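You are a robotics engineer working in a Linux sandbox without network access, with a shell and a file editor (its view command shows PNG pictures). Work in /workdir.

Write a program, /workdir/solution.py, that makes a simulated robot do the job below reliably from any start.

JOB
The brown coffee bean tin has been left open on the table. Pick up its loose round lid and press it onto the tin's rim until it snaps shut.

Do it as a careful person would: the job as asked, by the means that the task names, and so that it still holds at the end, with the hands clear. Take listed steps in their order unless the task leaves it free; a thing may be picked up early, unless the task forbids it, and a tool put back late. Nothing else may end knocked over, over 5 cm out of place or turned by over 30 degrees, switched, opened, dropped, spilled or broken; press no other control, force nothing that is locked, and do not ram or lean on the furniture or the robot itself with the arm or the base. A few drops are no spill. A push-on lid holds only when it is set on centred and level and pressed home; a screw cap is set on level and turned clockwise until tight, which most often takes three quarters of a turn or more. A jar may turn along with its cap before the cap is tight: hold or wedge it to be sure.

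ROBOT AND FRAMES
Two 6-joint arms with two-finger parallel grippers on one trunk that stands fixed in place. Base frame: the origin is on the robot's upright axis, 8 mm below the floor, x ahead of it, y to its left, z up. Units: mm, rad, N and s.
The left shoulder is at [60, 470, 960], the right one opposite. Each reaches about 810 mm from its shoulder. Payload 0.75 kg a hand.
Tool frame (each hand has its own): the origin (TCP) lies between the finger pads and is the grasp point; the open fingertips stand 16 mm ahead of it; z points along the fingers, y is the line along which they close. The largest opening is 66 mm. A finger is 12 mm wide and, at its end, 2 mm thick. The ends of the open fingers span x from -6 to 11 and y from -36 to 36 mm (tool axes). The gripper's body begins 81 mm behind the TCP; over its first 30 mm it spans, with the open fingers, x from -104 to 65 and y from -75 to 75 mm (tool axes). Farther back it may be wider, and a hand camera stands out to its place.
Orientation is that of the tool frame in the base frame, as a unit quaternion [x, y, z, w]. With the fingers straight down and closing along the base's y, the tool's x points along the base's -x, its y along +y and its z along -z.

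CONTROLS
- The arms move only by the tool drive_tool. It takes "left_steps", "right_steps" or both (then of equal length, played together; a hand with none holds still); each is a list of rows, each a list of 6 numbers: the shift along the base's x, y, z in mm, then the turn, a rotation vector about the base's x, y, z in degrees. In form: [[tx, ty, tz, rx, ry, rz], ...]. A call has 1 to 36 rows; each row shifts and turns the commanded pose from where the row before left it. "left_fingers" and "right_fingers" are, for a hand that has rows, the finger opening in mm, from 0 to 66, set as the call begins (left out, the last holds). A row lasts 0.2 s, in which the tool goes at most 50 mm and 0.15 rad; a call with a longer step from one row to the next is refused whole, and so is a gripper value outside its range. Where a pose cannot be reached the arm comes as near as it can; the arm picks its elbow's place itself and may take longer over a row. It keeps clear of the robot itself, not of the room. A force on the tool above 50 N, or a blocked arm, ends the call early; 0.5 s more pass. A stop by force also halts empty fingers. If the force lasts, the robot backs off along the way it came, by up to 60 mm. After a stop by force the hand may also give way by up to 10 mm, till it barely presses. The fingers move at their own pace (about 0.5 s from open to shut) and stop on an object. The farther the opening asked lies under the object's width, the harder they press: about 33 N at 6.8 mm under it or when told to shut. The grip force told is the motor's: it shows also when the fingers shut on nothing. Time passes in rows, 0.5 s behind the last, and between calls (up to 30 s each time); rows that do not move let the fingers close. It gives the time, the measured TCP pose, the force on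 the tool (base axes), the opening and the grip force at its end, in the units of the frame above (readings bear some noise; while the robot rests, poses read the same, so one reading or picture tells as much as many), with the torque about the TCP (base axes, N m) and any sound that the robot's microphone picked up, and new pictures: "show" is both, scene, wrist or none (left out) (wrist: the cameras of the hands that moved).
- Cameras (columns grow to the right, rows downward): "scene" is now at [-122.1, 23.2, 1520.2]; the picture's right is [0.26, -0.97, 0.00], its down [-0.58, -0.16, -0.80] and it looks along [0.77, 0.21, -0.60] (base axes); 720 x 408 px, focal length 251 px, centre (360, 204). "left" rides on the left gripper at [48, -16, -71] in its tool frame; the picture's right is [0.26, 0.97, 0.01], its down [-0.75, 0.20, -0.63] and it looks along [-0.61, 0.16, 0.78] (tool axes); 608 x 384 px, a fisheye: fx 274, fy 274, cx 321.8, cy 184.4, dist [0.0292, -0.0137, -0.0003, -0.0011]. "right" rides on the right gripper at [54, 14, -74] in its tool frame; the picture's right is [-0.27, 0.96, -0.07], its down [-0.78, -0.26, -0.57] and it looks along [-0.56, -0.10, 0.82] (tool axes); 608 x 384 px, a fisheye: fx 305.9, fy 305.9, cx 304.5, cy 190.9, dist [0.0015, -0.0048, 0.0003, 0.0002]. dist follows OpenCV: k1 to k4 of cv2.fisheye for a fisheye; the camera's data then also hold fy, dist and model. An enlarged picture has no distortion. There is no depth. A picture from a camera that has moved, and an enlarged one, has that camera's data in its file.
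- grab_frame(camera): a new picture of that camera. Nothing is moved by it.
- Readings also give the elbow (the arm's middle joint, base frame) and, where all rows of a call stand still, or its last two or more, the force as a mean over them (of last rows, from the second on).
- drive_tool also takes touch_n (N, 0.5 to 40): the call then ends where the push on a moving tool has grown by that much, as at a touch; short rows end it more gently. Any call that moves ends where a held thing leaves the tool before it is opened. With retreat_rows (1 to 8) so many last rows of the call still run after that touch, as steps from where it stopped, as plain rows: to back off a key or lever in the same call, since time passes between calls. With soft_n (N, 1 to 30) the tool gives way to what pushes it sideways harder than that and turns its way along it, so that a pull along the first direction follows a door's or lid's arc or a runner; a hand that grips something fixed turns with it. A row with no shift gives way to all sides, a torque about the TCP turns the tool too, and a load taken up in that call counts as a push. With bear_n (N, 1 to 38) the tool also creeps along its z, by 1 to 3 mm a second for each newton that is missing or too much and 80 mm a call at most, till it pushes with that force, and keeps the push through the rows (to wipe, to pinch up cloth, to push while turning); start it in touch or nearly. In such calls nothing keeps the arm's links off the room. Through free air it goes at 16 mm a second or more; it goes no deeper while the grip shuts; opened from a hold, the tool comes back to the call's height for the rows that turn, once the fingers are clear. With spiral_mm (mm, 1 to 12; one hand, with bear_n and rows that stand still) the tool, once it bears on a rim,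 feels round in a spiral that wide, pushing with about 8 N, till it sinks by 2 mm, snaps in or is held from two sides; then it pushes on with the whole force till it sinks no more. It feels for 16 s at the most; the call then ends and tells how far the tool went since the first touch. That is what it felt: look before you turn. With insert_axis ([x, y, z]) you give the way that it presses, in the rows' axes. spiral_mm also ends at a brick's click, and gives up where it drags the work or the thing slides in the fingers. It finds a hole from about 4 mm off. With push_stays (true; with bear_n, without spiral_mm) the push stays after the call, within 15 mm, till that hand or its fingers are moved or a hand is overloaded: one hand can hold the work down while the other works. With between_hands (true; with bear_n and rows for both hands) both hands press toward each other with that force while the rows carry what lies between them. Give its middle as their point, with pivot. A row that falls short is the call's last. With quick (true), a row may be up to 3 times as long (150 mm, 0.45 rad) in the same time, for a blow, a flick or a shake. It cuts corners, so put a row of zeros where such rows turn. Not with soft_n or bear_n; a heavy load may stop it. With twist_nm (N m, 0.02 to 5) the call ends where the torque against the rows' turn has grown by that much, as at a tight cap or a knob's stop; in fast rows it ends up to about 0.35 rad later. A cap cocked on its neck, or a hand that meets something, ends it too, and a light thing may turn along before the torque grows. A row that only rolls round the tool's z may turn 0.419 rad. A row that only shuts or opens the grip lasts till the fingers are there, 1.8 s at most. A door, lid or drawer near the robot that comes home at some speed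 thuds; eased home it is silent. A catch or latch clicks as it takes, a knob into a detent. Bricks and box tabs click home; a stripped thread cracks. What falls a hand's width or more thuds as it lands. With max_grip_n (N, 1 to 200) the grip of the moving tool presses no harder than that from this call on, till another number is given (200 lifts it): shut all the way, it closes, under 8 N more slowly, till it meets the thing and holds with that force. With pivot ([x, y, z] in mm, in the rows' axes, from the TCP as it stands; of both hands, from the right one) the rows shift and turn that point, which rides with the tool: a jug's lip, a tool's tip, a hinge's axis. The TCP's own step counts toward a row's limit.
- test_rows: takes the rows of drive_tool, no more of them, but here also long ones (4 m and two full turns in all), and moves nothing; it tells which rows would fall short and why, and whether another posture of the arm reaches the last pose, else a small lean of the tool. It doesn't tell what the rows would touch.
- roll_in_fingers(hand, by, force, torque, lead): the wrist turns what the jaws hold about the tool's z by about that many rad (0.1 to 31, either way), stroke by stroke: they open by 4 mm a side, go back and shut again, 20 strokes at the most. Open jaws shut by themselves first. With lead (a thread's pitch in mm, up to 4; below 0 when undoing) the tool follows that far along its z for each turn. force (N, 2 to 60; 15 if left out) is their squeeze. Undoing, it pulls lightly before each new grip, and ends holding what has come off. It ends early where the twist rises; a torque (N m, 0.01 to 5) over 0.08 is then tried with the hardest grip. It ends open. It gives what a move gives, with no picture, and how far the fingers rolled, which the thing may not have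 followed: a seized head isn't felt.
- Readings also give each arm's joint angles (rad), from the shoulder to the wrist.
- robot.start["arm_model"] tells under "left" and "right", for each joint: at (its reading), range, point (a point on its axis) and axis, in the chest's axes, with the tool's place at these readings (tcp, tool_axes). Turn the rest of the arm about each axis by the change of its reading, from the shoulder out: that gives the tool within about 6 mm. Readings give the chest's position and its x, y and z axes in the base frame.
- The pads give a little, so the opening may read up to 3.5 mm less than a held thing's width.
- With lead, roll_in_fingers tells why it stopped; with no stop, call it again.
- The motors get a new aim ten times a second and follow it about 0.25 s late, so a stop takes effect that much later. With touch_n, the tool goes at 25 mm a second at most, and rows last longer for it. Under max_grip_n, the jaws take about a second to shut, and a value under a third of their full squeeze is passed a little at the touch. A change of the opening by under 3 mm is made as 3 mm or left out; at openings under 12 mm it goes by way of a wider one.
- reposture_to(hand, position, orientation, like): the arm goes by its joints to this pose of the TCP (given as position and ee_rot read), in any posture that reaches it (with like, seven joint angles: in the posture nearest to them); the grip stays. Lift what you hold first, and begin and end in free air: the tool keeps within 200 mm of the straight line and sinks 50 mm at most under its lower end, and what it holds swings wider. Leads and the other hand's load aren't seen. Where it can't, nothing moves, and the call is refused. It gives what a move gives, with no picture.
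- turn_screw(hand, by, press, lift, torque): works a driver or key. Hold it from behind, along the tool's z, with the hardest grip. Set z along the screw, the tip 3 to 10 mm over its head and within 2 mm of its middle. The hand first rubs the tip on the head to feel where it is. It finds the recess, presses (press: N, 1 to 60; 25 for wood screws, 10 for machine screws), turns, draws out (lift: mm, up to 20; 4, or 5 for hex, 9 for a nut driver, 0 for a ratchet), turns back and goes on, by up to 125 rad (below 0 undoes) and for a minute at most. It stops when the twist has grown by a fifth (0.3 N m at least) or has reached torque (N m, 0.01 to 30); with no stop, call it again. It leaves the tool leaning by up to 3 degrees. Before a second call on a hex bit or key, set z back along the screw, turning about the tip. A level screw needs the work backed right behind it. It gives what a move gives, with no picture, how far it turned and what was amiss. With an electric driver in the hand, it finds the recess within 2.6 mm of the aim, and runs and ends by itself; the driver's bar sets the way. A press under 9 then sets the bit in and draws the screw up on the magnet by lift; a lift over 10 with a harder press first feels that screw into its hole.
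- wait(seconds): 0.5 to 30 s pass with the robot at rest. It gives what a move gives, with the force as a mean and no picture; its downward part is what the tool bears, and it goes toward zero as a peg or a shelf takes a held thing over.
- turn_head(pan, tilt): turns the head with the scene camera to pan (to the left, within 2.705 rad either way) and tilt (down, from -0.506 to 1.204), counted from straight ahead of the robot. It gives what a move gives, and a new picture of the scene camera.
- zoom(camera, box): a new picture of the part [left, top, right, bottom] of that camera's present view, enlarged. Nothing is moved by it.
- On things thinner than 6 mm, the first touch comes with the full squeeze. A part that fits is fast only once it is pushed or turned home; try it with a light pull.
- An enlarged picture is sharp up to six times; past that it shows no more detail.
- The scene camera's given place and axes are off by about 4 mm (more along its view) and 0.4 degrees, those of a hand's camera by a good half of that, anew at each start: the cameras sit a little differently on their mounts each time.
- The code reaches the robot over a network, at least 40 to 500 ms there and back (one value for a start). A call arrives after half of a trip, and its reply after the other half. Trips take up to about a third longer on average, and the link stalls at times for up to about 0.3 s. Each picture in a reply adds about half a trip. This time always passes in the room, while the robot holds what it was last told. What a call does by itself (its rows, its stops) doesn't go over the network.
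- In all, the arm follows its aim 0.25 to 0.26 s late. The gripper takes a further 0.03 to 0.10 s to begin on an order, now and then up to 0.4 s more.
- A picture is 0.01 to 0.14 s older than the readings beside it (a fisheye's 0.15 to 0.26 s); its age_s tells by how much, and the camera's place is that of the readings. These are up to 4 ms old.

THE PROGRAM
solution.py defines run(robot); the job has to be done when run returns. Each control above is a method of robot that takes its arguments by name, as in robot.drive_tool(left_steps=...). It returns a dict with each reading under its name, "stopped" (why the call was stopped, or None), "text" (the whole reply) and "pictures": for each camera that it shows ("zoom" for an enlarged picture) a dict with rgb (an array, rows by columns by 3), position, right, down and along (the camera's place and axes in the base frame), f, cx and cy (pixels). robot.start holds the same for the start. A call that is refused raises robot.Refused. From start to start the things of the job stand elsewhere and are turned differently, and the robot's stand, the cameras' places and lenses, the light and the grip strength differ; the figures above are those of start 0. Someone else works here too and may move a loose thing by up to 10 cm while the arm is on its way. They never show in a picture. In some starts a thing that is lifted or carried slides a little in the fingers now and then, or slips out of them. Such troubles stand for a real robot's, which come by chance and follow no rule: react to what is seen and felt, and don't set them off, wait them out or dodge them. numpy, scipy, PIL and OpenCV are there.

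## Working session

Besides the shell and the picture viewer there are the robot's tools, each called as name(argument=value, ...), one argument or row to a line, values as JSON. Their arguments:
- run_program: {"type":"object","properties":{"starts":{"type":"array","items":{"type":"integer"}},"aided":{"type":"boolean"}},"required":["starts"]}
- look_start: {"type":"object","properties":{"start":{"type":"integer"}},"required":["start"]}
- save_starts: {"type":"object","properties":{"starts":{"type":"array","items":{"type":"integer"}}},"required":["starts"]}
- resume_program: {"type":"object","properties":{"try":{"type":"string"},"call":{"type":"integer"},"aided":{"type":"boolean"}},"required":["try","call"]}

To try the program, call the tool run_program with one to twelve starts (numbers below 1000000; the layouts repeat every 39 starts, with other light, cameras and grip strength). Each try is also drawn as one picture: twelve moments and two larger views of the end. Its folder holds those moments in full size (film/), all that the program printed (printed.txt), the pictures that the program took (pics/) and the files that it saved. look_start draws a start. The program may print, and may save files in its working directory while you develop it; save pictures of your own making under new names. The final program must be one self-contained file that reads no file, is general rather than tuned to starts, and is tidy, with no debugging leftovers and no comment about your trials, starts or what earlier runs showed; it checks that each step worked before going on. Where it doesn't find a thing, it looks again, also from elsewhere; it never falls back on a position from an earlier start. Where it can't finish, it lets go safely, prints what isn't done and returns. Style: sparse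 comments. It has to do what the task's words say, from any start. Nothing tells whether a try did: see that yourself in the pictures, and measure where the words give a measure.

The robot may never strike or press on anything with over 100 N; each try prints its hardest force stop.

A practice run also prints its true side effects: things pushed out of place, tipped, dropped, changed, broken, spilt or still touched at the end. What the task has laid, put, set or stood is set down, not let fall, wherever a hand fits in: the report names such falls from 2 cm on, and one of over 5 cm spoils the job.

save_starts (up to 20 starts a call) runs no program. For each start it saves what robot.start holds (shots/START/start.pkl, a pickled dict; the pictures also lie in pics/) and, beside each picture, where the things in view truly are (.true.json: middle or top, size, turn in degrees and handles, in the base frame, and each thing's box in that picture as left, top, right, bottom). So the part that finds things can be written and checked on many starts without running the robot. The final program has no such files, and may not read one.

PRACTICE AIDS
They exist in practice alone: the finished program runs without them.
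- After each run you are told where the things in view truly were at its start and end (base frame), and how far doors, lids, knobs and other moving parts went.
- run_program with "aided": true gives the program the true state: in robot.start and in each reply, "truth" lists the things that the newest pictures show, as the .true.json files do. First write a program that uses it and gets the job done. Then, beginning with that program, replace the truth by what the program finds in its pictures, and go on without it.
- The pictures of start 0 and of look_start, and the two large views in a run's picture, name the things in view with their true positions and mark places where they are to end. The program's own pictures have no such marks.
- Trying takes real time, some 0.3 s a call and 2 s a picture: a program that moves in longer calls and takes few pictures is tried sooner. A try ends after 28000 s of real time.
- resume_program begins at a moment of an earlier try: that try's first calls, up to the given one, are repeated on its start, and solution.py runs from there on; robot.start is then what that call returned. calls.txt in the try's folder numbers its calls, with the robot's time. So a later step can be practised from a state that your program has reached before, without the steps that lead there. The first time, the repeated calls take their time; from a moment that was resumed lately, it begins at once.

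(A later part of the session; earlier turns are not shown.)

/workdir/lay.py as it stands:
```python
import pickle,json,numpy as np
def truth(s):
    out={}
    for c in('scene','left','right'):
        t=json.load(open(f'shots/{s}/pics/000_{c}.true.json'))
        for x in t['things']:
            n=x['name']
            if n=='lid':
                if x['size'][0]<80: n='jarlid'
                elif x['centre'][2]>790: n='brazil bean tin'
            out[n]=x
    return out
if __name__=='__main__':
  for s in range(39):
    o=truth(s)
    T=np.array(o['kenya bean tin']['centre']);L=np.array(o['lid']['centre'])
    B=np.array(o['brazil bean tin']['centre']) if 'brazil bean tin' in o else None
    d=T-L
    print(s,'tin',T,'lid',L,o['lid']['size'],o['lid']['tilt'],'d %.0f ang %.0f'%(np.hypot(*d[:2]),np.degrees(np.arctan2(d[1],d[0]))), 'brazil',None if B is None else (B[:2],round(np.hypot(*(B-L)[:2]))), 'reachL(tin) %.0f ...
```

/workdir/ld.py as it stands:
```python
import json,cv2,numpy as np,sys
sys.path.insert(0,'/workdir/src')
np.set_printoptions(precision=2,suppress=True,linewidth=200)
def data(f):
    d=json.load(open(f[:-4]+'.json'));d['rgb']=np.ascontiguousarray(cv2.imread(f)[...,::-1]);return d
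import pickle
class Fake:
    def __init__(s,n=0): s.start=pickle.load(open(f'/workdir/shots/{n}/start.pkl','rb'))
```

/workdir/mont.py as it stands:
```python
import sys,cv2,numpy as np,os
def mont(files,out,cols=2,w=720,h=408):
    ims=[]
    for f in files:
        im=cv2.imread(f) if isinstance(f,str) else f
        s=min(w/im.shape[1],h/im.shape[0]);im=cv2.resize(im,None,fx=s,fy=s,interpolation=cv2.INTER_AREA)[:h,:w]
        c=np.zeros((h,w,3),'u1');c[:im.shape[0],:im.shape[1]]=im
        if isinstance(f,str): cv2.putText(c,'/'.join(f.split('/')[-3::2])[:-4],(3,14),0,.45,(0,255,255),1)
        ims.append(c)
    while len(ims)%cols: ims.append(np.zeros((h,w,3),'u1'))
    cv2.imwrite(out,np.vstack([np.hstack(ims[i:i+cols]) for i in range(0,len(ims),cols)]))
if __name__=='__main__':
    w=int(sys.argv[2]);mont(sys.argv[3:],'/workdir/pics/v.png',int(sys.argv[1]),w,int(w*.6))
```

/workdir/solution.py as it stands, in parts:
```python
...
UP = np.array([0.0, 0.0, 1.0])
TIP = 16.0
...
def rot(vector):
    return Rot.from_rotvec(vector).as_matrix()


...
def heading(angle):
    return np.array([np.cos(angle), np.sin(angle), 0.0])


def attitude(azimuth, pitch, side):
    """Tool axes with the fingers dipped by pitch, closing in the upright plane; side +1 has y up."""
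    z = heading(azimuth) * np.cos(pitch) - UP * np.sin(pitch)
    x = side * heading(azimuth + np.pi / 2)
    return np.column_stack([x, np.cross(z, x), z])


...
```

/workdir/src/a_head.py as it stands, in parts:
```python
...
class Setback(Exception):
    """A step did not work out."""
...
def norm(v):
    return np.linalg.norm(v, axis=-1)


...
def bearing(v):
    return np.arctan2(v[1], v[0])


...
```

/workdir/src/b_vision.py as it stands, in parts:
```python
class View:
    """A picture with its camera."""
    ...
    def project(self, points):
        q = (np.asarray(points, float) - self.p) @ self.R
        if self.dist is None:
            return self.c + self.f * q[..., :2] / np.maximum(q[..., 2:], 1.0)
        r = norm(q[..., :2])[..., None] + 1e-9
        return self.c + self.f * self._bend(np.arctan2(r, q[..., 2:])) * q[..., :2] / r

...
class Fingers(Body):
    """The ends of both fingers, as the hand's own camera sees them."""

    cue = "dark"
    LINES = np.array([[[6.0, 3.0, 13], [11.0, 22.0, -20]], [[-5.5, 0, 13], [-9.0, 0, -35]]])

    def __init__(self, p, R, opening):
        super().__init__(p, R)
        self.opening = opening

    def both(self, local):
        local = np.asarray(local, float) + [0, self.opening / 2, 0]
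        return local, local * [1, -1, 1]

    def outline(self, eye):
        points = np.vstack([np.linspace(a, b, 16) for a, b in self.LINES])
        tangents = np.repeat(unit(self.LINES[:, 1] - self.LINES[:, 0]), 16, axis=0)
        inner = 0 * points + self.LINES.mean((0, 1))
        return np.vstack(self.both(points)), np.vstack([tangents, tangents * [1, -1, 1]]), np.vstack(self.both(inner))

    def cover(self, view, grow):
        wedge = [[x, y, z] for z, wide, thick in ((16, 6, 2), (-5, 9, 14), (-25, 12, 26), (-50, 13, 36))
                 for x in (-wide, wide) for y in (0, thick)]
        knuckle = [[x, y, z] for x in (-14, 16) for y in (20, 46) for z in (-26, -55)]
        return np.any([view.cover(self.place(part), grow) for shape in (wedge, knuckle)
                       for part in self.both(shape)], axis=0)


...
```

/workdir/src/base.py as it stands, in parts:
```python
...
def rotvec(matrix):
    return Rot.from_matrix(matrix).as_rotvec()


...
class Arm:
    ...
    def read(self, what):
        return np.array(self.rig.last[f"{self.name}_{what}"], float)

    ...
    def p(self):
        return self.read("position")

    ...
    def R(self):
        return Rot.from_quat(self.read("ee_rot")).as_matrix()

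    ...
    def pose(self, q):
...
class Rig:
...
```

View /workdir/start0/pics/000_scene.png

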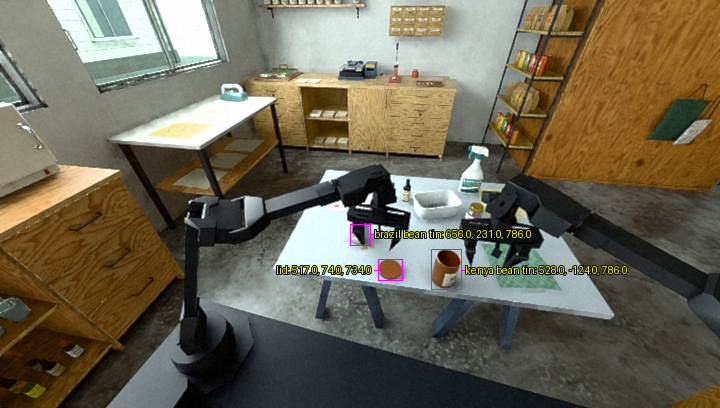

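```bash
cd /workdir && ls runs/008_start0/pics/*.png | tail -12 && cat runs/008_start0/solution.py | tail -32 && ls runs/009_start0 && tail -28 runs/009_start0/solution.py && cut -c1-300 runs/009_start0/printed.txt
```

```text
runs/008_start0/pics/101_zoom.png
runs/008_start0/pics/103_zoom.png
runs/008_start0/pics/106_zoom.png
runs/008_start0/pics/108_zoom.png
runs/008_start0/pics/109_right.png
runs/008_start0/pics/111_zoom.png
runs/008_start0/pics/112_right.png
runs/008_start0/pics/115_zoom.png
runs/008_start0/pics/117_zoom.png
runs/008_start0/pics/119_zoom.png
runs/008_start0/pics/121_zoom.png
runs/008_start0/pics/123_right.png
def sh(a,tag=''):
    R=a.R;r=a.rig.last
    extra=[l for l in r['text'].split('\n') if not l.startswith(('left_','right_','chest','head','time','left j','right j')) and 'of its own' not in l]
    t=tr(r)
    print(tag,'t',r['time_s'],'p',a.p,'lag',a.aim-a.p,'az %.1f pitch %.1f roll %.1f'%(np.degrees(np.arctan2(R[1,2],R[0,2])),-np.degrees(np.arcsin(R[2,2])),np.degrees(np.arcsin(R[2,0]))),'F',a.read('force'),'w',a.read('grip_width'),a.read('grip_force'),extra or '',[(k,t[k]['centre'],t[k]['tilt']) for k in('lid','tin') if k in t])
def zm(rig,P,w=35):
    cam=View(rig.call('grab_frame',camera='scene')['pictures']['scene']) if not hasattr(rig,'cam') else rig.cam
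    rig.cam=cam
    u,v=cam.project(P)
    return rig.call('zoom',camera='scene',box=[u-w,v-w,u+w,v+w])
def run(robot):
    rig=Rig(robot);L,R=rig.left,rig.right
    R.aim=R.p+[4,6.6,31.5]
    R.shift([0,0,200]);sh(R)
    z=R.R[:,2]
    R.shift([0,0,0],z*-2.6);zm(rig,R.p+40*z,28);sh(R);rig.call('grab_frame',camera='right')
    R.shift([0,0,0],z*2.6);zm(rig,R.p+40*z,28);sh(R)
    tin=np.array([528,-124,844.])
    def lid():
        zm(rig,R.p+40*z,30)
        return np.array(min([x['centre'] for x in rig.last['truth'] if x['name']=='lid'],key=lambda c:np.linalg.norm(c-R.p)))
    h=heading(np.radians(25))
    for dz in (80,50,40,30,22,16,12):
        R.shift(tin+3*h+[0,0,dz]-lid(),step=12 if dz>70 else 4);l=lid();sh(R,dz)
    rig.call('grab_frame',camera='right')
    for i in range(4):
        R.shift([0,0,-3]);lid();sh(R)
    rig.call('grab_frame',camera='right')
    R.drive([np.zeros(6)]*4,fingers=18);lid();sh(R);rig.call('grab_frame',camera='right')
    for i in range(4):
        R.shift(-h*8,step=2);lid();sh(R)
    rig.call('grab_frame',camera='right')
calls.txt
film
film.png
pics
printed.txt
solution.py
    u,v=cam.project(P)
    return rig.call('zoom',camera='scene',box=[u-w,v-w,u+w,v+w])
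def run(robot):
    rig=Rig(robot);L,R=rig.left,rig.right
    R.aim=R.p+[3,1,4.3]
    tin=np.array([528,-124,844.])
    def lid():
        zm(rig,tin,30)
    h=heading(np.radians(30))
    for i in range(4):
        R.shift(-h*3+[0,0,1.5],step=2);lid();sh(R)
    rig.call('grab_frame',camera='right')
    R.drive([np.zeros(6)]*4,fingers=18);lid();sh(R);rig.call('grab_frame',camera='right')
    R.shift(-h*30+[0,0,12],step=2);lid();sh(R)
    rig.call('grab_frame',camera='right')
    R.shift([0,0,130])
    d=tin-R.shoulder;az=np.arctan2(d[1],d[0])
    M=attitude(az,np.radians(75),1)
    p=tin+[0,0,3]-14*M[:,2]
    q=R.postures(p+[0,0,100],M);print(np.array(q)*100,R.read('joint angles')*100)
    R.swing(p+[0,0,100],M,q[0]);sh(R)
    R.go(p+[0,0,15],M,fingers=0,within=2);lid();sh(R)
    for i in range(7):
        R.shift([0,0,-4]);lid();sh(R)
    for i in range(8):
        R.shift([0,0,-6]);sh(R)
    lid();sh(R)
    R.shift([0,0,150]);lid();sh(R)
 t 104.7 p [ 480.5 -148.8  862.1] lag [ 0.3 -0.5  5.7] az 40.1 pitch 14.5 roll 0.9 F [3.3 3.6 4.3] w 10.5 33.2  [('lid', [531.0, -121.0, 849.0], 11), ('tin', [529.0, -123.0, 786.0], 0)]
 t 106.4 p [ 478.5 -150.5  860.8] lag [-0.3 -0.3  8.5] az 40.1 pitch 14.6 roll 0.8 F [ 9.7  6.4 -2.7] w 10.5 33.1  [('lid', [529.0, -123.0, 848.0], 11), ('tin', [527.0, -125.0, 786.0], 0)]
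 t 108.2 p [ 474.3 -153.2  855.5] lag [ 1.3  0.9 15.3] az 40.1 pitch 15.5 roll 0.9 F [ 0.6 -0.9 -3.3] w 0.0 25.5  [('lid', [537.0, -117.0, 846.0], 13), ('tin', [554.0, -120.0, 786.0], 0)]
 t 109.7 p [ 473.  -154.1  854.1] lag [ 0.   0.3 18.2] az 40.1 pitch 15.8 roll 0.9 F [ 9.2  5.2 -4.3] w 0.0 25.8  [('lid', [537.0, -117.0, 846.0], 13), ('tin', [554.0, -120.0, 786.0], 0)]
 t 111.6 p [ 473.2 -154.   854.6] lag [-0.2  0.2 17.7] az 40.2 pitch 15.7 roll 0.9 F [ 7.2  5.  -2.7] w 18.0 0.0  [('lid', [537.0, -117.0, 846.0], 13), ('tin', [554.0, -120.0, 786.0], 0)]
 t 116.3 p [ 446.9 -170.   860.3] lag [ 0.1  1.2 24. ] az 40.1 pitch 16.3 roll 1.0 F [ 11.9   6.7 -11.4] w 18.0 0.1  [('lid', [537.0, -117.0, 846.0], 13), ('tin', [554.0, -120.0, 786.0], 0)]
[[ 63.7  64.1   0.   96.9   0.  127.1 157.1]] [ 63.7   8.    0.  226.4 -12.6 -48.5 167.9]
 t 121.7 p [ 523.1 -127.6  952.2] lag [2.  1.4 8.3] az 36.4 pitch 76.2 roll 0.0 F [-21.2 -16.1  -5.8] w 18.0 0.0  [('lid', [537.0, -117.0, 846.0], 13), ('tin', [554.0, -120.0, 786.0], 0)]
 t 126.5 p [ 524.5 -127.2  871.9] lag [ 3.2  2.  12.3] az 36.7 pitch 75.6 roll 0.1 F [-15.  -10.5  -2.7] w 0.0 26.0  [('lid', [537.0, -117.0, 846.0], 13), ('tin', [554.0, -120.0, 786.0], 0)]
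 t 127.8 p [ 524.5 -127.2  871.9] lag [3.2 2.  8.3] az 36.7 pitch 75.6 roll 0.1 F [-8.9 -6.2  1.9] w 0.0 26.0  [('lid', [537.0, -117.0, 846.0], 13), ('tin', [554.0, -120.0, 786.0], 0)]
 t 129.1 p [ 525.6 -126.2  872.2] lag [2.1 1.  4. ] az 37.1 pitch 75.1 roll 0.1 F [-2.1 -0.6  4.5] w 0.0 25.8  [('lid', [537.0, -117.0, 846.0], 13), ('tin', [554.0, -120.0, 786.0], 0)]
 t 130.4 p [ 526.7 -125.4  869.2] lag [1.  0.2 3. ] az 37.1 pitch 74.9 roll 0.1 F [1.7 1.3 5.2] w 0.0 25.5  [('lid', [537.0, -117.0, 846.0], 13), ('tin', [554.0, -120.0, 786.0], 0)]
 t 131.6 p [ 528.1 -124.7  868.5] lag [-0.4 -0.5 -0.3] az 37.1 pitch 74.4 roll 0.2 F [10.4  8.  12.1] w 0.0 26.2  [('lid', [537.0, -117.0, 846.0], 13), ('tin', [555.0, -119.0, 786.0], 0)]
 t 132.9 p [ 529.3 -124.   868.2] lag [-1.6 -1.2 -4. ] az 36.8 pitch 74.0 roll 0.1 F [13.2 10.9 15.3] w 0.0 25.4  [('lid', [539.0, -116.0, 846.0], 12), ('tin', [557.0, -118.0, 786.0], 0)]
 t 134.2 p [ 530.  -123.6  868.5] lag [-2.3 -1.6 -8.3] az 37.0 pitch 73.3 roll 0.2 F [12.5  9.6 17.7] w 0.0 25.9  [('lid', [540.0, -115.0, 846.0], 12), ('tin', [557.0, -118.0, 786.0], 0)]
 t 135.4 p [ 530.6 -123.2  868.1] lag [ -2.9  -2.  -11.9] az 36.7 pitch 72.8 roll 0.1 F [11.7  8.9 19. ] w 0.0 25.7  [('lid', [540.0, -115.0, 846.0], 12), ('tin', [557.0, -117.0, 786.0], 0)]
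 t 136.7 p [ 532.5 -122.2  868.1] lag [ -4.8  -3.  -17.9] az 36.5 pitch 72.1 roll 0.0 F [10.3  8.  23. ] w 0.0 26.1  [('lid', [542.0, -114.0, 846.0], 12), ('tin', [559.0, -116.0, 786.0], 0)]
 t 137.8 p [ 533.8 -121.4  868.1] lag [ -6.1  -3.8 -23.9] az 36.5 pitch 71.6 roll 0.0 F [11.4  7.4 24.6] w 0.0 25.9  [('lid', [543.0, -113.0, 846.0], 12), ('tin', [560.0, -115.0, 786.0], 0)]
 t 138.8 p [ 535.2 -120.7  867.9] lag [ -7.5  -4.5 -29.7] az 36.5 pitch 70.8 roll 0.0 F [11.1  7.5 28.6] w 0.0 25.6  [('lid', [545.0, -112.0, 846.0], 12), ('tin', [561.0, -114.0, 786.0], 0)]
 t 139.9 p [ 536.9 -119.9  868. ] lag [ -9.2  -5.3 -35.8] az 36.3 pitch 70.2 roll -0.1 F [ 7.7  5.4 30.2] w 0.0 25.3  [('lid', [547.0, -111.0, 846.0], 12), ('tin', [563.0, -113.0, 786.0], 0)]
 t 140.9 p [ 538.6 -118.8  867.8] lag [-10.9  -6.4 -41.6] az 36.3 pitch 69.4 roll -0.1 F [ 6.6  6.9 33.3] w 0.0 25.8  [('lid', [549.0, -110.0, 846.0], 12), ('tin', [564.0, -112.0, 786.0], 0)]
 t 142.0 p [ 540.1 -117.6  867.8] lag [-12.4  -7.6 -47.6] az 36.3 pitch 68.9 roll -0.1 F [ 5.1  3.4 35.4] w 0.0 25.7  [('lid', [550.0, -109.0, 846.0], 12), ('tin', [566.0, -111.0, 786.0], 0)]
 t 143.0 p [ 542.3 -116.8  867.5] lag [-14.6  -8.4 -53.3] az 36.2 pitch 68.1 roll -0.1 F [ 2.7  1.3 39.3] w 0.0 26.2  [('lid', [552.0, -108.0, 846.0], 12), ('tin', [567.0, -109.0, 786.0], 0)]
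 t 144.1 p [ 543.2 -116.3  867.8] lag [-15.5  -8.9 -59.6] az 36.1 pitch 67.7 roll -0.1 F [-2.8 -3.6 38.9] w 0.0 25.6  [('lid', [553.0, -107.0, 846.0], 12), ('tin', [568.0, -109.0, 786.0], 0)]
 t 144.1 p [ 543.2 -116.3  867.8] lag [-15.5  -8.9 -59.6] az 36.1 pitch 67.7 roll -0.1 F [-2.8 -3.6 38.9] w 0.0 25.6  [('lid', [553.0, -107.0, 846.0], 12), ('tin', [568.0, -109.0, 786.0], 0)]
 t 146.4 p [ 524.  -127.3  923.9] lag [ 3.7  2.1 34.3] az 36.2 pitch 77.4 roll -0.1 F [-3.8 -2.3 -9.7] w 0.0 26.0  [('lid', [656.0, 231.0, 841.0], 0), ('tin', [575.0, -109.0, 786.0], 0)]
```

```bash
cd /workdir && python3 mont.py 2 640 runs/008_start0/pics/112_right.png runs/008_start0/pics/111_zoom.png runs/008_start0/pics/123_right.png runs/008_start0/pics/121_zoom.png runs/008_start0/pics/099_right.png runs/008_start0/pics/065_right.png
```

```text
(no output)
```

View /workdir/pics/v.png

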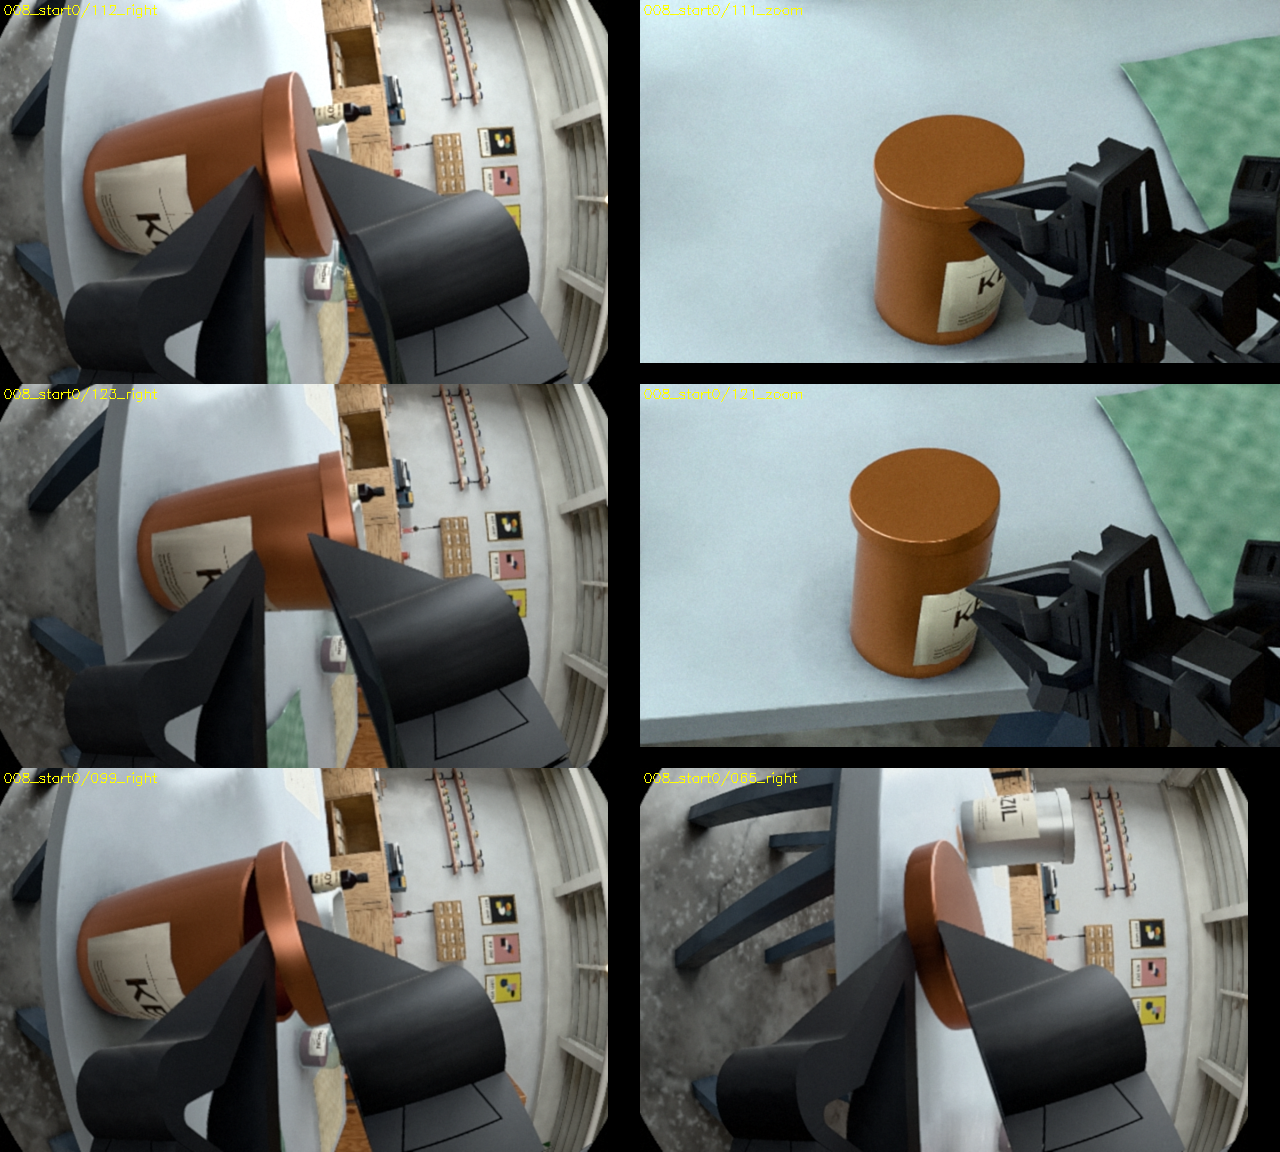

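```bash
cd /workdir && cat > t3.py <<'E'
from ld import *
from lay import truth
from base import *
for s in range(39):
    f=Fake(s);rig=Rig(f);o=truth(s)
    out=[]
    for A in(rig.left,rig.right):
        q=A.read('joint angles');p,R=A.pose(q)
        out.append('%s dip %.0f err %s %.2f'%(A.p.round(),-np.degrees(np.arcsin(A.R[2,2])),(p-A.p).round(1),np.degrees(np.linalg.norm(rotvec(R@A.R.T)))))
    print(s,*out,o['brazil bean tin']['centre'][:2] if 'brazil bean tin' in o else None,o['lid']['centre'][:2],o['kenya bean tin']['centre'][:2])
print(rig.left.range,rig.left.upper,rig.left.fore,rig.left.hand,rig.left.crank,rig.left.shoulder,rig.right.shoulder)
print(f.start.keys())
E
python3 t3.py
```

```text
0 [ 339.  103. 1048.] dip 89 err [-0.4  0.5  0.1] 0.08 [ 317. -159. 1076.] dip 89 err [-0.2  0.2 -0.5] 0.15 [656.0, 231.0] [517.0, 74.0] [528.0, -124.0]
1 [289.  -8. 935.] dip 89 err [0.3 0.3 0. ] 0.08 [ 413. -431.  976.] dip 89 err [ 0.1  0.5 -0. ] 0.15 [659.0, 193.0] [438.0, -21.0] [552.0, -267.0]
2 [ 355.   14. 1025.] dip 90 err [-0.1  0.1  0.4] 0.13 [ 452. -354. 1045.] dip 89 err [0.2 0.2 0.4] 0.11 [729.0, 161.0] [491.0, -17.0] [504.0, -212.0]
3 [ 350.   55. 1008.] dip 89 err [-0.6 -0.7 -0.3] 0.02 [ 374. -318.  984.] dip 89 err [ 0.1 -0.1  0.3] 0.13 [669.0, 194.0] [502.0, -32.0] [474.0, -205.0]
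4 [ 286.   47. 1053.] dip 89 err [0.  0.2 0.1] 0.10 [ 340. -359. 1053.] dip 90 err [0.1 0.1 0.3] 0.08 [628.0, 216.0] [433.0, -19.0] [442.0, -218.0]
5 [ 343.   90. 1030.] dip 89 err [-0.3 -0.  -1.1] 0.14 [ 308. -175. 1059.] dip 89 err [-0.4  0.4  0.4] 0.05 [657.0, 311.0] [430.0, 80.0] [558.0, -135.0]
6 [ 350.   47. 1014.] dip 89 err [0.3 0.3 0.1] 0.09 [ 447. -301. 1014.] dip 89 err [-0.1  0.2  0. ] 0.13 [628.0, 220.0] [444.0, 11.0] [567.0, -196.0]
7 [354.  -6. 966.] dip 89 err [-0.1 -0.4  0.8] 0.22 [ 319. -315. 1053.] dip 89 err [-0.2  0.1 -0.4] 0.12 [671.0, 92.0] [507.0, 35.0] [475.0, -265.0]
8 [ 288.   39. 1042.] dip 89 err [-0.3 -0.3  0.2] 0.12 [ 436. -346. 1060.] dip 89 err [-0.2 -0.4 -0.7] 0.19 None [526.0, 61.0] [622.0, -239.0]
9 [ 347.   74. 1019.] dip 89 err [ 0.  -0.1  0.3] 0.15 [ 434. -280.  991.] dip 89 err [ 0.5 -0.3  0. ] 0.11 [690.0, 127.0] [512.0, 31.0] [650.0, -208.0]
10 [353.  29. 974.] dip 89 err [0.1 0.4 0.4] 0.09 [ 371. -332. 1015.] dip 89 err [-0.3  0.4 -0. ] 0.14 [661.0, 206.0] [517.0, 34.0] [556.0, -215.0]
11 [ 345.   78. 1017.] dip 89 err [ 0.2  0.3 -0.5] 0.10 [ 454. -335. 1024.] dip 89 err [0.1 0.3 0. ] 0.02 [632.0, 231.0] [482.0, 98.0] [542.0, -214.0]
12 [ 407.  286. 1028.] dip 89 err [-0.3  0.3 -0.1] 0.14 [ 284.  -55. 1021.] dip 89 err [-0.3  0.   0.2] 0.06 None [596.0, 135.0] [474.0, 45.0]
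13 [346.  73. 997.] dip 89 err [-0.1  0.4 -0. ] 0.12 [ 396. -237. 1043.] dip 89 err [0.  0.3 0.1] 0.20 [419.0, 139.0] [477.0, -61.0] [594.0, -124.0]
14 [348.  65. 968.] dip 89 err [-0.  -0.2  0.5] 0.13 [ 311. -170. 1055.] dip 89 err [ 0.3  0.8 -0. ] 0.15 [616.0, 256.0] [536.0, 44.0] [606.0, -144.0]
15 [ 306.  179. 1070.] dip 89 err [ 0.1  0.4 -0.3] 0.10 [347. -68. 977.] dip 89 err [ 0.  -0.3 -0.4] 0.15 None [557.0, 87.0] [455.0, 48.0]
16 [ 347.   72. 1030.] dip 89 err [ 0.3 -0.4  0. ] 0.13 [ 313. -166. 1042.] dip 89 err [ 0.4 -0.   0.3] 0.12 [461.0, 212.0] [462.0, 16.0] [582.0, -98.0]
17 [ 287.   45. 1071.] dip 89 err [-0.3  0.2  0.1] 0.12 [ 314. -164. 1060.] dip 89 err [-0.1  0.5 -0.1] 0.15 None [529.0, 69.0] [573.0, -174.0]
18 [341.  97. 999.] dip 89 err [-0.1  0.4 -0. ] 0.11 [ 360. -213.  984.] dip 90 err [-0.4  0.2 -0.7] 0.31 [633.0, 218.0] [484.0, 75.0] [630.0, -111.0]
19 [348.  64. 992.] dip 89 err [0.3 0.4 0.2] 0.10 [ 352. -226. 1039.] dip 89 err [-0.2  0.4  0.3] 0.06 [684.0, 242.0] [497.0, 35.0] [599.0, -203.0]
20 [ 290.   20. 1040.] dip 89 err [-0.3 -0.  -0.6] 0.14 [ 406. -276.  984.] dip 89 err [-0.1  0.3 -0.1] 0.14 [439.0, 152.0] [533.0, -63.0] [640.0, -204.0]
21 [ 348.   68. 1038.] dip 89 err [-0.1 -0.  -0.1] 0.18 [ 357. -218. 1033.] dip 89 err [ 0.1  0.2 -0.1] 0.12 [694.0, 145.0] [544.0, 40.0] [692.0, -197.0]
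22 [385. 164. 967.] dip 89 err [-0.3 -0.1  0.5] 0.12 [ 354. -224. 1045.] dip 89 err [-0.2  0.1 -0.5] 0.14 [467.0, 222.0] [420.0, 70.0] [554.0, -95.0]
23 [341.  98. 989.] dip 89 err [ 0.  -0.3  0.6] 0.14 [ 352. -226. 1052.] dip 89 err [0.3 0.2 0.6] 0.04 [642.0, 271.0] [485.0, -25.0] [568.0, -130.0]
24 [342.  93. 976.] dip 89 err [-0.4  0.1  0.5] 0.09 [ 377. -181. 1005.] dip 89 err [ 0.3  0.3 -0. ] 0.19 [682.0, 172.0] [535.0, 47.0] [591.0, -144.0]
25 [ 280.   75. 1064.] dip 89 err [ 0.1  0.2 -0.3] 0.13 [ 357. -218. 1006.] dip 89 err [ 0.2 -0.4 -0.4] 0.10 None [539.0, 49.0] [544.0, -80.0]
26 [ 336.  112. 1019.] dip 89 err [-0.4 -0.1  0.5] 0.17 [ 410. -292.  998.] dip 89 err [-0.2 -0.   0.6] 0.16 [665.0, 149.0] [545.0, 31.0] [606.0, -142.0]
27 [ 338.  107. 1032.] dip 89 err [-0.4  0.3 -0.1] 0.19 [ 292. -751. 1042.] dip 88 err [0.2 0.1 0.1] 0.18 [644.0, 254.0] [499.0, 144.0] [589.0, -182.0]
28 [ 330.  128. 1031.] dip 89 err [-0.2  0.4 -0.1] 0.19 [ 403. -216.  978.] dip 89 err [-0.2 -0.1 -0.1] 0.14 [606.0, 318.0] [479.0, 134.0] [556.0, -102.0]
29 [385. 164. 960.] dip 89 err [ 0.2 -0.1 -0.2] 0.07 [ 283.  -64. 1024.] dip 89 err [-0.2  0.   0.2] 0.14 [724.0, 166.0] [515.0, 115.0] [455.0, 7.0]
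30 [350.  51. 972.] dip 89 err [0.2 0.1 0.4] 0.02 [ 460. -351. 1027.] dip 89 err [ 0.  -0.   0.8] 0.13 [678.0, 136.0] [516.0, 40.0] [570.0, -160.0]
31 [410.  82. 954.] dip 89 err [-0.6 -0.3 -0.6] 0.21 [ 460. -305.  981.] dip 89 err [-0.4 -0.2 -0.1] 0.07 [668.0, 139.0] [526.0, -5.0] [662.0, -254.0]
32 [ 348.   68. 1026.] dip 89 err [-0.2 -0.2  0.5] 0.17 [ 443. -384.  967.] dip 89 err [-0.1  0.5  0.5] 0.14 None [486.0, 48.0] [585.0, -226.0]
33 [ 330.  128. 1042.] dip 89 err [0.2 0.1 0.6] 0.09 [ 366. -204. 1043.] dip 89 err [-0.2  0.3 -0.1] 0.19 None [494.0, 18.0] [561.0, -96.0]
34 [386. 160. 968.] dip 89 err [-0.8  0.1 -0.1] 0.22 [ 370. -196. 1027.] dip 89 err [-0.   0.1  0.5] 0.17 [633.0, 263.0] [567.0, 39.0] [565.0, -109.0]
35 [ 282.   66. 1049.] dip 89 err [-0.4 -0.2  0.3] 0.10 [ 365. -205. 1053.] dip 89 err [-0.1 -0.   0. ] 0.14 [410.0, 216.0] [385.0, 27.0] [508.0, -103.0]
36 [ 349.  229. 1059.] dip 89 err [-0.1 -0.1 -0.2] 0.20 [351. -44. 989.] dip 89 err [ 0.4 -0.2  0.1] 0.08 None [631.0, 214.0] [426.0, 38.0]
37 [ 329.  132. 1056.] dip 89 err [-0.6 -0.5 -0.5] 0.22 [ 391. -225.  963.] dip 89 err [-0.1 -0.7 -0.3] 0.18 [416.0, 222.0] [425.0, 14.0] [508.0, -73.0]
38 [ 346.   78. 1031.] dip 89 err [ 0.   0.  -0.1] 0.16 [ 405. -316. 1000.] dip 89 err [0.  0.3 0.5] 0.12 None [489.0, 36.0] [570.0, -149.0]
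[[-3.05  3.05]
 [-1.82  1.22]
 [ 0.    0.  ]
 [ 0.03  3.11]
 [-3.05  3.05]
 [-1.83  2.2 ]
 [-3.05  3.05]] 305.9048544891042 300.00194999366255 199.72728907187422 0.19600389244920507 [ 60. 470. 960.] [  60. -470.  960.]
dict_keys(['stopped', 'text', 'time_s', 'left_position', 'left_ee_rot', 'left_force', 'left_ft_torque', 'left_grip_width', 'left_grip_force', 'left_joint angles', 'left_elbow', 'right_position', 'right_ee_rot', 'right_force', 'right_ft_torque', 'right_grip_width', 'right_grip_force', 'right_joint angles', 'right_elbow', 'chest position', 'chest axes', 'head pan, tilt', 'pictures', 'arm_model'])
```

```bash
cd /workdir && python3 - <<'E'
import re
s=open('src/b_vision.py').read()
s=s.replace("[[[6.0, 3.0, 13], [11.0, 22.0, -20]], [[-5.5, 0, 13], [-9.0, 0, -35]]]","[[[8.5, 3.8, 13], [15.2, 18.2, -20]], [[-2.9, 0.3, 13], [-20.1, 5.0, -35]]]")
s=s.replace('''        wedge = [[x, y, z] for z, wide, thick in ((16, 6, 2), (-5, 9, 14), (-25, 12, 26), (-50, 13, 36))
                 for x in (-wide, wide) for y in (0, thick)]''','''        wedge = [[x, y, z] for z, sides, thick in ((16, (-4, 9), 2), (-5, (-9, 13), 14), (-25, (-15, 16), 26),
                                                   (-58, (-24, 16), 36)) for x in sides for y in (0, thick)]''')
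open('src/b_vision.py','w').write(s)
E
cat > src/c_arm.py <<'E'


class Arm:
    """One arm: its kinematics, and moves that make up for the sag and friction of its joints."""

    STIFFNESS = np.array([300.0, 185.0, 330.0, 190.0, 190.0, 190.0]) * 1000

    def __init__(self, rig, name):
        self.rig, self.name = rig, name
        self.sign = 1 if name == "right" else -1
        model = rig.last["arm_model"][name]
        points = np.array(model["point"]) + rig.last["chest position"]
        self.shoulder = points[1]
        self.upper, self.fore = norm(points[3] - points[1]), norm(points[5] - points[3])
        self.hand = norm(np.array(model["tcp"]) - model["point"][5])
        upper = points[3] - points[1]
        self.crank = np.arctan2(upper @ heading(self.sign * model["at"][0]), upper[2]) - model["at"][1]
        self.range = np.delete(model["range"], 2, axis=0)
        self.lean, self.bias = np.zeros(6), np.zeros((2, 6))
        self.aim = self.pose(self.q + self.band(self.q)[1])

    def read(self, what):
        return np.array(self.rig.last[f"{self.name}_{what}"], float)

    @property
    def p(self):
        return self.read("position")

    @property
    def R(self):
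        return Rotation.from_quat(self.read("ee_rot")).as_matrix()

    @property
    def q(self):
        read = np.delete(self.read("joint angles"), 2)
        exact = self.solve(self.p, self.R, read, room=-0.1)
        return read if exact is None or norm(exact - read) > 0.2 else exact

    @property
    def opening(self):
        return float(self.read("grip_width"))

    def postures(self, p, R, room=0.08):
        """Joint angles that reach a pose, with some room to their limits."""
        w = p - self.hand * R[:, 2] - self.shoulder
        d = norm(w)
        if not 150 < d < self.upper + self.fore - max(100 * room, 0.1):
            return []
        rise = np.arcsin(w[2] / d)
        upper = rise + np.arccos((self.upper ** 2 + d * d - self.fore ** 2) / (2 * self.upper * d))
        fore = rise - np.arccos((self.fore ** 2 + d * d - self.upper ** 2) / (2 * self.fore * d))
        lift = np.pi / 2 - upper - self.crank
        M = (rot(bearing(w) * UP) @ rot([0, -fore, 0])).T @ np.column_stack([R[:, 2], R[:, 1], -R[:, 0]])
        found = [np.array([self.sign * bearing(w), lift, np.pi / 2 - fore - lift,
                           self.sign * np.arctan2(s * M[1, 0], -s * M[2, 0]), s * np.arccos(np.clip(M[0, 0], -1, 1)),
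                           self.sign * np.arctan2(s * M[0, 1], s * M[0, 2])]) for s in (1, -1)]
        return [q for q in found if np.minimum(q - self.range[:, 0], self.range[:, 1] - q).min() > room]

    def solve(self, p, R, near, room=0.08):
        return min(self.postures(p, R, room), key=lambda q: norm(q - near), default=None)

    def chain(self, q):
        """Elbow, wrist and tool axes."""
        s = self.sign
        elbow = self.shoulder + self.upper * (heading(s * q[0]) * np.sin(q[1] + self.crank) + UP * np.cos(q[1] + self.crank))
        F = Rotation.from_euler("ZY", [s * q[0], q[1] + q[2] - np.pi / 2]).as_matrix()
        M = F @ Rotation.from_euler("XYX", [s * q[3], q[4], s * q[5]]).as_matrix()
        return elbow, elbow + self.fore * F[:, 0], np.column_stack([-M[:, 2], M[:, 1], M[:, 0]])

    def pose(self, q):
        _, wrist, R = self.chain(q)
        return wrist + self.hand * R[:, 2], R

    def band(self, q):
        """How far the command leads each joint while it turns backward, and while it turns forward."""
        elbow = np.sin(q[1] + q[2]) + 0.25 * np.sin(q[1] + q[2] + q[4])
        shoulder = 1.8 * np.sin(q[1] + self.crank) + elbow
        return self.bias + 1e-3 * np.array([[-2.3, -10 - 16.3 * shoulder, 5 - 18 * elbow, -3, -4, -3],
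                                            [2.3, 8 - 6.2 * shoulder, 9 - 7 * elbow, 3, 0, 3]])

    def strain(self, q, force):
        """The lead of the joints that makes the fingertips push with a force."""
        tips = [p + TIP * R[:, 2] for p, R in map(self.pose, q + 1e-4 * np.vstack([np.zeros(6), np.eye(6)]))]
        return (tips[1:] - tips[0]) / 1e-4 @ force / self.STIFFNESS

    def rows(self, path, forces=None):
        """Rows that lead the joints along a path; the first takes up the slack."""
        self.origin = self.q
        path = np.vstack([self.origin, path])
        steps = np.diff(path, axis=0)
        total = np.abs(steps).sum(0)
        rows = []
        for k, (q, step) in enumerate(zip(path, np.vstack([steps[:1], steps]))):
            self.lean = np.where((total > 8e-4) & (step != 0), np.sign(step), self.lean)
            low, high = self.band(q)
            lead = low + (high - low) * (self.lean + 1) / 2
            p, R = self.pose(q + lead + (0 if forces is None else self.strain(q, forces[k])))
            rows.append([*(p - self.aim[0]), *rotvec(R @ self.aim[1].T) / DEG])
            self.aim = p, R
        self.goal = path[-1]
        return np.array(rows).tolist() + [[0.0] * 6]

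    def learn(self):
        moved = (self.q - self.origin) * self.lean > 0.004
        self.bias[(self.lean > 0).astype(int), range(6)] += 0.6 * moved * np.clip(self.goal - self.q, -0.012, 0.012)

    def follow(self, path, fingers=None, forces=None, free=True, **options):
        if fingers is not None:
            options[f"{self.name}_fingers"] = float(fingers)
        reply = self.rig.call("drive_tool", **{f"{self.name}_steps": self.rows(path, forces)}, **options)
        if free and forces is None:
            self.learn()
        return reply

    def line(self, p, R, step, start=None):
        """Joint path of a straight move, or None where it leaves the arm's reach."""
        q = self.q if start is None else start
        p0, R0 = self.pose(q)
        turn = rotvec(R @ R0.T)
        count = int(np.clip(np.ceil(max(norm(p - p0) / step, norm(turn) / 0.06)), 1, 34))
        path = [q]
        for share in np.arange(1, count + 1) / count:
            q = self.solve(p0 + share * (p - p0), rot(share * turn) @ R0, q, room=0.04)
            if q is None or np.abs(q - path[-1]).max() > 0.5:
                return None
            path.append(q)
        return np.array(path[1:])

    def go(self, p, R=None, step=15.0, **options):
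        path = self.line(p, self.pose(self.goal)[1] if R is None else R, step)
        if path is None:
            raise Setback(f"the {self.name} arm can't reach")
        return self.follow(path, **options)

    def swing(self, q):
        """Go by the joints; this also settles what the arm is told after a stop."""
        self.origin, self.goal = self.q, q
        self.lean = np.where(q > self.origin, 1.0, -1.0)
        self.aim = self.pose(q + self.band(q)[(self.lean > 0).astype(int), range(6)])
        return self.rig.call("reposture_to", hand=self.name, position=self.aim[0].tolist(),
                             orientation=Rotation.from_matrix(self.aim[1]).as_quat().tolist(),
                             like=np.insert(q, 2, 0).tolist())

    def grip(self, opening, rows=1, **options):
        return self.rig.call("drive_tool", **{f"{self.name}_steps": [[0.0] * 6] * rows, f"{self.name}_fingers": float(opening)}, **options)


class Rig:
    def __init__(self, robot):
        self.robot = robot
        self.last = dict(robot.start)
        self.left, self.right = Arm(self, "left"), Arm(self, "right")

    def call(self, name, **arguments):
        reply = getattr(self.robot, name)(**arguments)
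        self.last.update(reply)
        return reply
E
cat > src/dbg.py <<'E'

np.set_printoptions(precision=1,suppress=True,linewidth=200)
TR={}
def tr(r):
    for x in r.get('truth',[]):
        if x['name'].startswith('kenya'): TR['tin']=x
        if x['name'].startswith('brazil'): TR['other']=x
    for x in r.get('truth',[]):
        if x['name']=='lid' and max(x['size'])>80 and not ('other' in TR and norm(np.subtract(x['centre'],TR['other']['centre'])[:2])<10):
            if x['centre'][2]<800 or 'other' in TR or 'lid' not in TR or norm(np.subtract(x['centre'],TR['lid']['centre']))<100: TR['lid']=x
    return TR
def extra(r):
    return [l for l in r['text'].split('\n') if l and not l.startswith(('left_','right_','chest','head','time','left j','right j')) and 'of its own' not in l]
def sh(a,tag=''):
    R=a.R;r=a.rig.last
    t=tr(r)
    print(tag,'t',r['time_s'],'p',a.p,'err',a.p-a.pose(a.goal)[0],'dq',(1e3*(a.q-a.goal)).round().astype(int),'dip %.1f'%(-np.degrees(np.arcsin(R[2,2]))),'F',a.read('force').round().astype(int),'w',a.opening,extra(r) or '',[(k,[int(v) for v in t[k]['centre']],t[k]['tilt']) for k in('lid','tin') if k in t])
def zm(rig,P,w=35):
    cam=View(rig.call('grab_frame',camera='scene')['pictures']['scene']) if not hasattr(rig,'cam') else rig.cam
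    tr(rig.last)
    rig.cam=cam
    u,v=cam.project(P)
    return rig.call('zoom',camera='scene',box=[u-w,v-w,u+w,v+w])
E
cat > src/exp.py <<'E'
def run(robot):
    rig=Rig(robot);L,R=rig.left,rig.right
    tin=np.array([528,-124,844.])
    zm(rig,tin)
    R.swing(R.solve(R.p+[-10,-10,130],R.R,R.q));sh(R)
    az=bearing(tin-R.shoulder);h=heading(az)
    M=attitude(az,80*DEG,1)
    p=tin+60*h+[0,0,-2]-14*M[:,2]
    R.swing(R.solve(p+[0,0,90],M,np.array([0,0,1,0,1,1.5])));R.learn();sh(R)
    R.go(p+[0,0,40],M,fingers=0);sh(R)
    R.go(p+[0,0,10]);sh(R)
    R.go(p);zm(rig,tin);sh(R);rig.call('grab_frame',camera='right')
    for i in range(1,7):
        R.go(p-3*i*h,step=2);zm(rig,tin);sh(R)
    rig.call('grab_frame',camera='right')
    R.go(p);sh(R)
    R.go(p+[0,0,40]);zm(rig,tin);sh(R)
    c=tin+[0,0,3]-14*M[:,2]
    R.go(c+[0,0,40]);sh(R);rig.call('grab_frame',camera='right')
    R.go(c+[0,0,12]);sh(R);rig.call('grab_frame',camera='right')
E
cat src/[a-z]_*.py src/dbg.py src/exp.py > solution.py
```

```text
(no output)
```

resume_program(
  try="008_start0",
  call=104,
  aided=true,
)

```text
start 0: the program crashed; ended at 115 s after 3 calls; force stops 0; side effects: none; picture: runs/014_start0/film.png
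truly, at the start (base frame, mm): kenya bean tin middle [528.0, -124.0, 786.0], turned -10.0 degrees; lid middle [517.0, 74.0, 734.0], turned -26.0 degrees; lid middle [656.0, 231.0, 841.0], turned -133.0 degrees; brazil bean tin middle [656.0, 231.0, 786.0], turned -133.0 degrees
truly, at the end (base frame, mm): kenya bean tin middle [529.0, -123.0, 786.0], turned -11.0 degrees; lid middle [530.0, -123.0, 845.0], turned -22.0 degrees; lid middle [656.0, 231.0, 841.0], turned -133.0 degrees; table wiping cloth middle [674.0, -411.0, 728.0], its own corners [[540.0, -326.0, 729.0], [587.0, -539.0, 729.0], [802.0, -493.0, 729.0], [755.0, -280.0, 729.0]], 100% lying open; brazil bean tin middle [656.0, 231.0, 786.0], turned -133.0 degrees
 t 115.0 p [ 443.3 -172.   974.3] err [ 0.3  0.3 -0.9] dq [ 0  4  0 -1 -5  1] dip 15.8 F [11 10 -8] w 18.4  [('lid', [530, -123, 845], 7), ('tin', [529, -123, 786], 0)]
Traceback (most recent call last):
  File "solution.py", line 585, in run
    R.swing(R.solve(p+[0,0,90],M,np.array([0,0,1,0,1,1.5])));R.learn();sh(R)
    ~~~~~~~^^^^^^^^^^^^^^^^^^^^^^^^^^^^^^^^^^^^^^^^^^^^^^^^^
  File "solution.py", line 534, in swing
    self.lean = np.where(q > self.origin, 1.0, -1.0)
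                         ^^^^^^^^^^^^^^^
TypeError: '<' not supported between instances of 'float' and 'NoneType'
```

```bash
cd /workdir && cat > src/exp.py <<'E'
def run(robot):
    rig=Rig(robot);L,R=rig.left,rig.right
    tin=np.array([529,-123,844.])
    zm(rig,tin)
    R.swing(R.solve(R.p+[-10,-10,130],R.R,R.q));sh(R)
    az=bearing(tin-R.shoulder);h=heading(az)
    M=attitude(az,65*DEG,1)
    c=tin+[0,0,3]-14*M[:,2]
    R.swing(R.solve(c+[0,0,90],M,np.array([0,0,1,0,1,1.5])));R.learn();sh(R)
    R.go(c+[0,0,40],M,fingers=0);zm(rig,tin);sh(R);rig.call('grab_frame',camera='right')
    R.go(c+[0,0,20]);sh(R);rig.call('grab_frame',camera='right')
    for dz in (15,11,7,3,-1):
        R.go(c+[0,0,dz],step=2);zm(rig,tin);sh(R)
        if R.p[2]-c[2]-dz>3: break
    P=np.r_[c[:2],R.p[2]]
    f0=0
    for f in (4,8,12,16,20,25,30,35,25,15,7,0):
        P[2]=R.p[2]
        q=R.solve(P,M,R.q)
        R.origin=R.q;R.goal=q
        rows=[]
        for ff in np.linspace(f0,f,4)[1:]:
            lo,hi=R.band(q)
            p,Rr=R.pose(q+lo+(hi-lo)*(R.lean+1)/2+R.strain(q,-UP*ff))
            rows.append([*(p-R.aim[0]),*rotvec(Rr@R.aim[1].T)/DEG]);R.aim=p,Rr
        r=rig.call('drive_tool',right_steps=np.array(rows).tolist());e=extra(r)
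        zm(rig,tin);sh(R,(f,e));f0=f
    R.go(c+[0,0,30],step=2);zm(rig,tin);sh(R);rig.call('grab_frame',camera='right')
    R.go(c+[0,0,90]);zm(rig,tin);sh(R)
E
cat src/[a-z]_*.py src/dbg.py src/exp.py > solution.py
```

```text
(no output)
```

resume_program(
  try="008_start0",
  call=104,
  aided=true,
)

```text
start 0: the program ran to its end; ended at 153 s after 46 calls; force stops 0; side effects: none; picture: runs/015_start0/film.png
truly, at the start (base frame, mm): kenya bean tin middle [528.0, -124.0, 786.0], turned -10.0 degrees; lid middle [517.0, 74.0, 734.0], turned -26.0 degrees; lid middle [656.0, 231.0, 841.0], turned -133.0 degrees; brazil bean tin middle [656.0, 231.0, 786.0], turned -133.0 degrees
truly, at the end (base frame, mm): kenya bean tin middle [529.0, -122.0, 786.0], turned -10.0 degrees; lid middle [529.0, -122.0, 841.0], turned -23.0 degrees; lid middle [656.0, 231.0, 841.0], turned -133.0 degrees; table wiping cloth middle [674.0, -411.0, 728.0], its own corners [[540.0, -326.0, 729.0], [587.0, -539.0, 729.0], [802.0, -493.0, 729.0], [755.0, -280.0, 729.0]], 100% lying open; brazil bean tin middle [656.0, 231.0, 786.0], turned -133.0 degrees; onion jar middle [908.0, -260.0, 772.0], turned -134.0 degrees
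2, 845], 7), ('tin', [529, -123, 786], 0)]
(4, []) t 130.3 p [ 526.2 -126.4  868.8] err [ 2.   0.1 -0.2] dq [ -2   1   2   2 -13   1] dip 64.4 F [ 9  6 11] w 0.0  [('lid', [531, -122, 845], 7), ('tin', [529, -123, 786], 0)]
(8, []) t 131.7 p [ 526.  -126.4  868.5] err [ 1.8  0.1 -0.3] dq [ -2   1   1   1 -11   2] dip 64.5 F [-4 -5 13] w 0.0  [('lid', [530, -122, 845], 7), ('tin', [529, -123, 786], 0)]
(12, ['heard: snap']) t 133.2 p [ 524.4 -126.7  863.4] err [ 0.2 -0.2 -5.1] dq [-1  8  3  2 -9  3] dip 65.1 F [-4 -3 17] w 0.0  [('lid', [528, -123, 841], 0), ('tin', [529, -123, 786], 0)]
(16, []) t 134.7 p [ 524.9 -126.4  863.3] err [ 0.7  0.1 -0.1] dq [-1  2 -2  2  0  2] dip 64.9 F [-8 -7 24] w 0.0  [('lid', [529, -123, 841], 0), ('tin', [529, -123, 786], 0)]
(20, []) t 136.4 p [ 525.  -126.3  863.5] err [0.8 0.2 0.2] dq [-1  1 -1  1 -2  6] dip 64.8 F [ 6  3 33] w 0.0  [('lid', [529, -123, 841], 0), ('tin', [529, -123, 786], 0)]
(25, []) t 137.8 p [ 525.1 -126.2  863.4] err [ 0.9  0.3 -0.1] dq [-1  0  1  1 -7  5] dip 64.7 F [ 1  0 35] w 0.0  [('lid', [529, -123, 841], 0), ('tin', [529, -123, 786], 0)]
(30, []) t 139.3 p [ 525.2 -126.1  863.2] err [ 1.   0.4 -0.2] dq [-1  1  0  0 -7  5] dip 64.7 F [ 9  4 45] w 0.0  [('lid', [529, -123, 841], 0), ('tin', [529, -123, 786], 0)]
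(35, []) t 140.8 p [ 525.2 -126.1  863.2] err [1.  0.4 0. ] dq [ -1   0   3   2 -10   5] dip 64.6 F [-1 -2 48] w 0.0  [('lid', [529, -123, 841], 0), ('tin', [529, -123, 786], 0)]
(25, []) t 142.3 p [ 525.3 -126.1  863.3] err [1.1 0.4 0.1] dq [-1  0  1  4 -8  5] dip 64.6 F [ 1  0 38] w 0.0  [('lid', [529, -123, 841], 0), ('tin', [529, -123, 786], 0)]
(15, []) t 143.8 p [ 525.2 -126.2  863.6] err [1.  0.3 0.3] dq [-1  0  0  1 -6  5] dip 64.7 F [-8 -5 23] w 0.0  [('lid', [529, -123, 841], 0), ('tin', [529, -123, 786], 0)]
(7, []) t 145.3 p [ 525.2 -126.1  863.8] err [1.  0.4 0.2] dq [-1  0  0  0 -6  5] dip 64.7 F [ 7  4 17] w 0.0  [('lid', [529, -123, 841], 0), ('tin', [529, -123, 786], 0)]
(0, []) t 146.8 p [ 525.1 -126.1  864. ] err [0.9 0.4 0.2] dq [-1  0  1  1 -7  3] dip 64.7 F [5 3 7] w 0.0  [('lid', [529, -122, 841], 0), ('tin', [529, -122, 786], 0)]
 t 150.7 p [ 524.  -126.7  889. ] err [-0.2 -0.2 -0.7] dq [ 0 -1  5  0 -6 -1] dip 64.9 F [-2 -1 -9] w 0.0  [('lid', [529, -122, 841], 0), ('tin', [529, -122, 786], 0)]
 t 153.2 p [ 524.3 -127.   949.4] err [ 0.1 -0.5 -0.3] dq [ 0 -2  6 -2 -6  0] dip 64.8 F [ -2  -2 -10] w 0.0  [('lid', [529, -122, 841], 0), ('tin', [529, -122, 786], 0)]
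```

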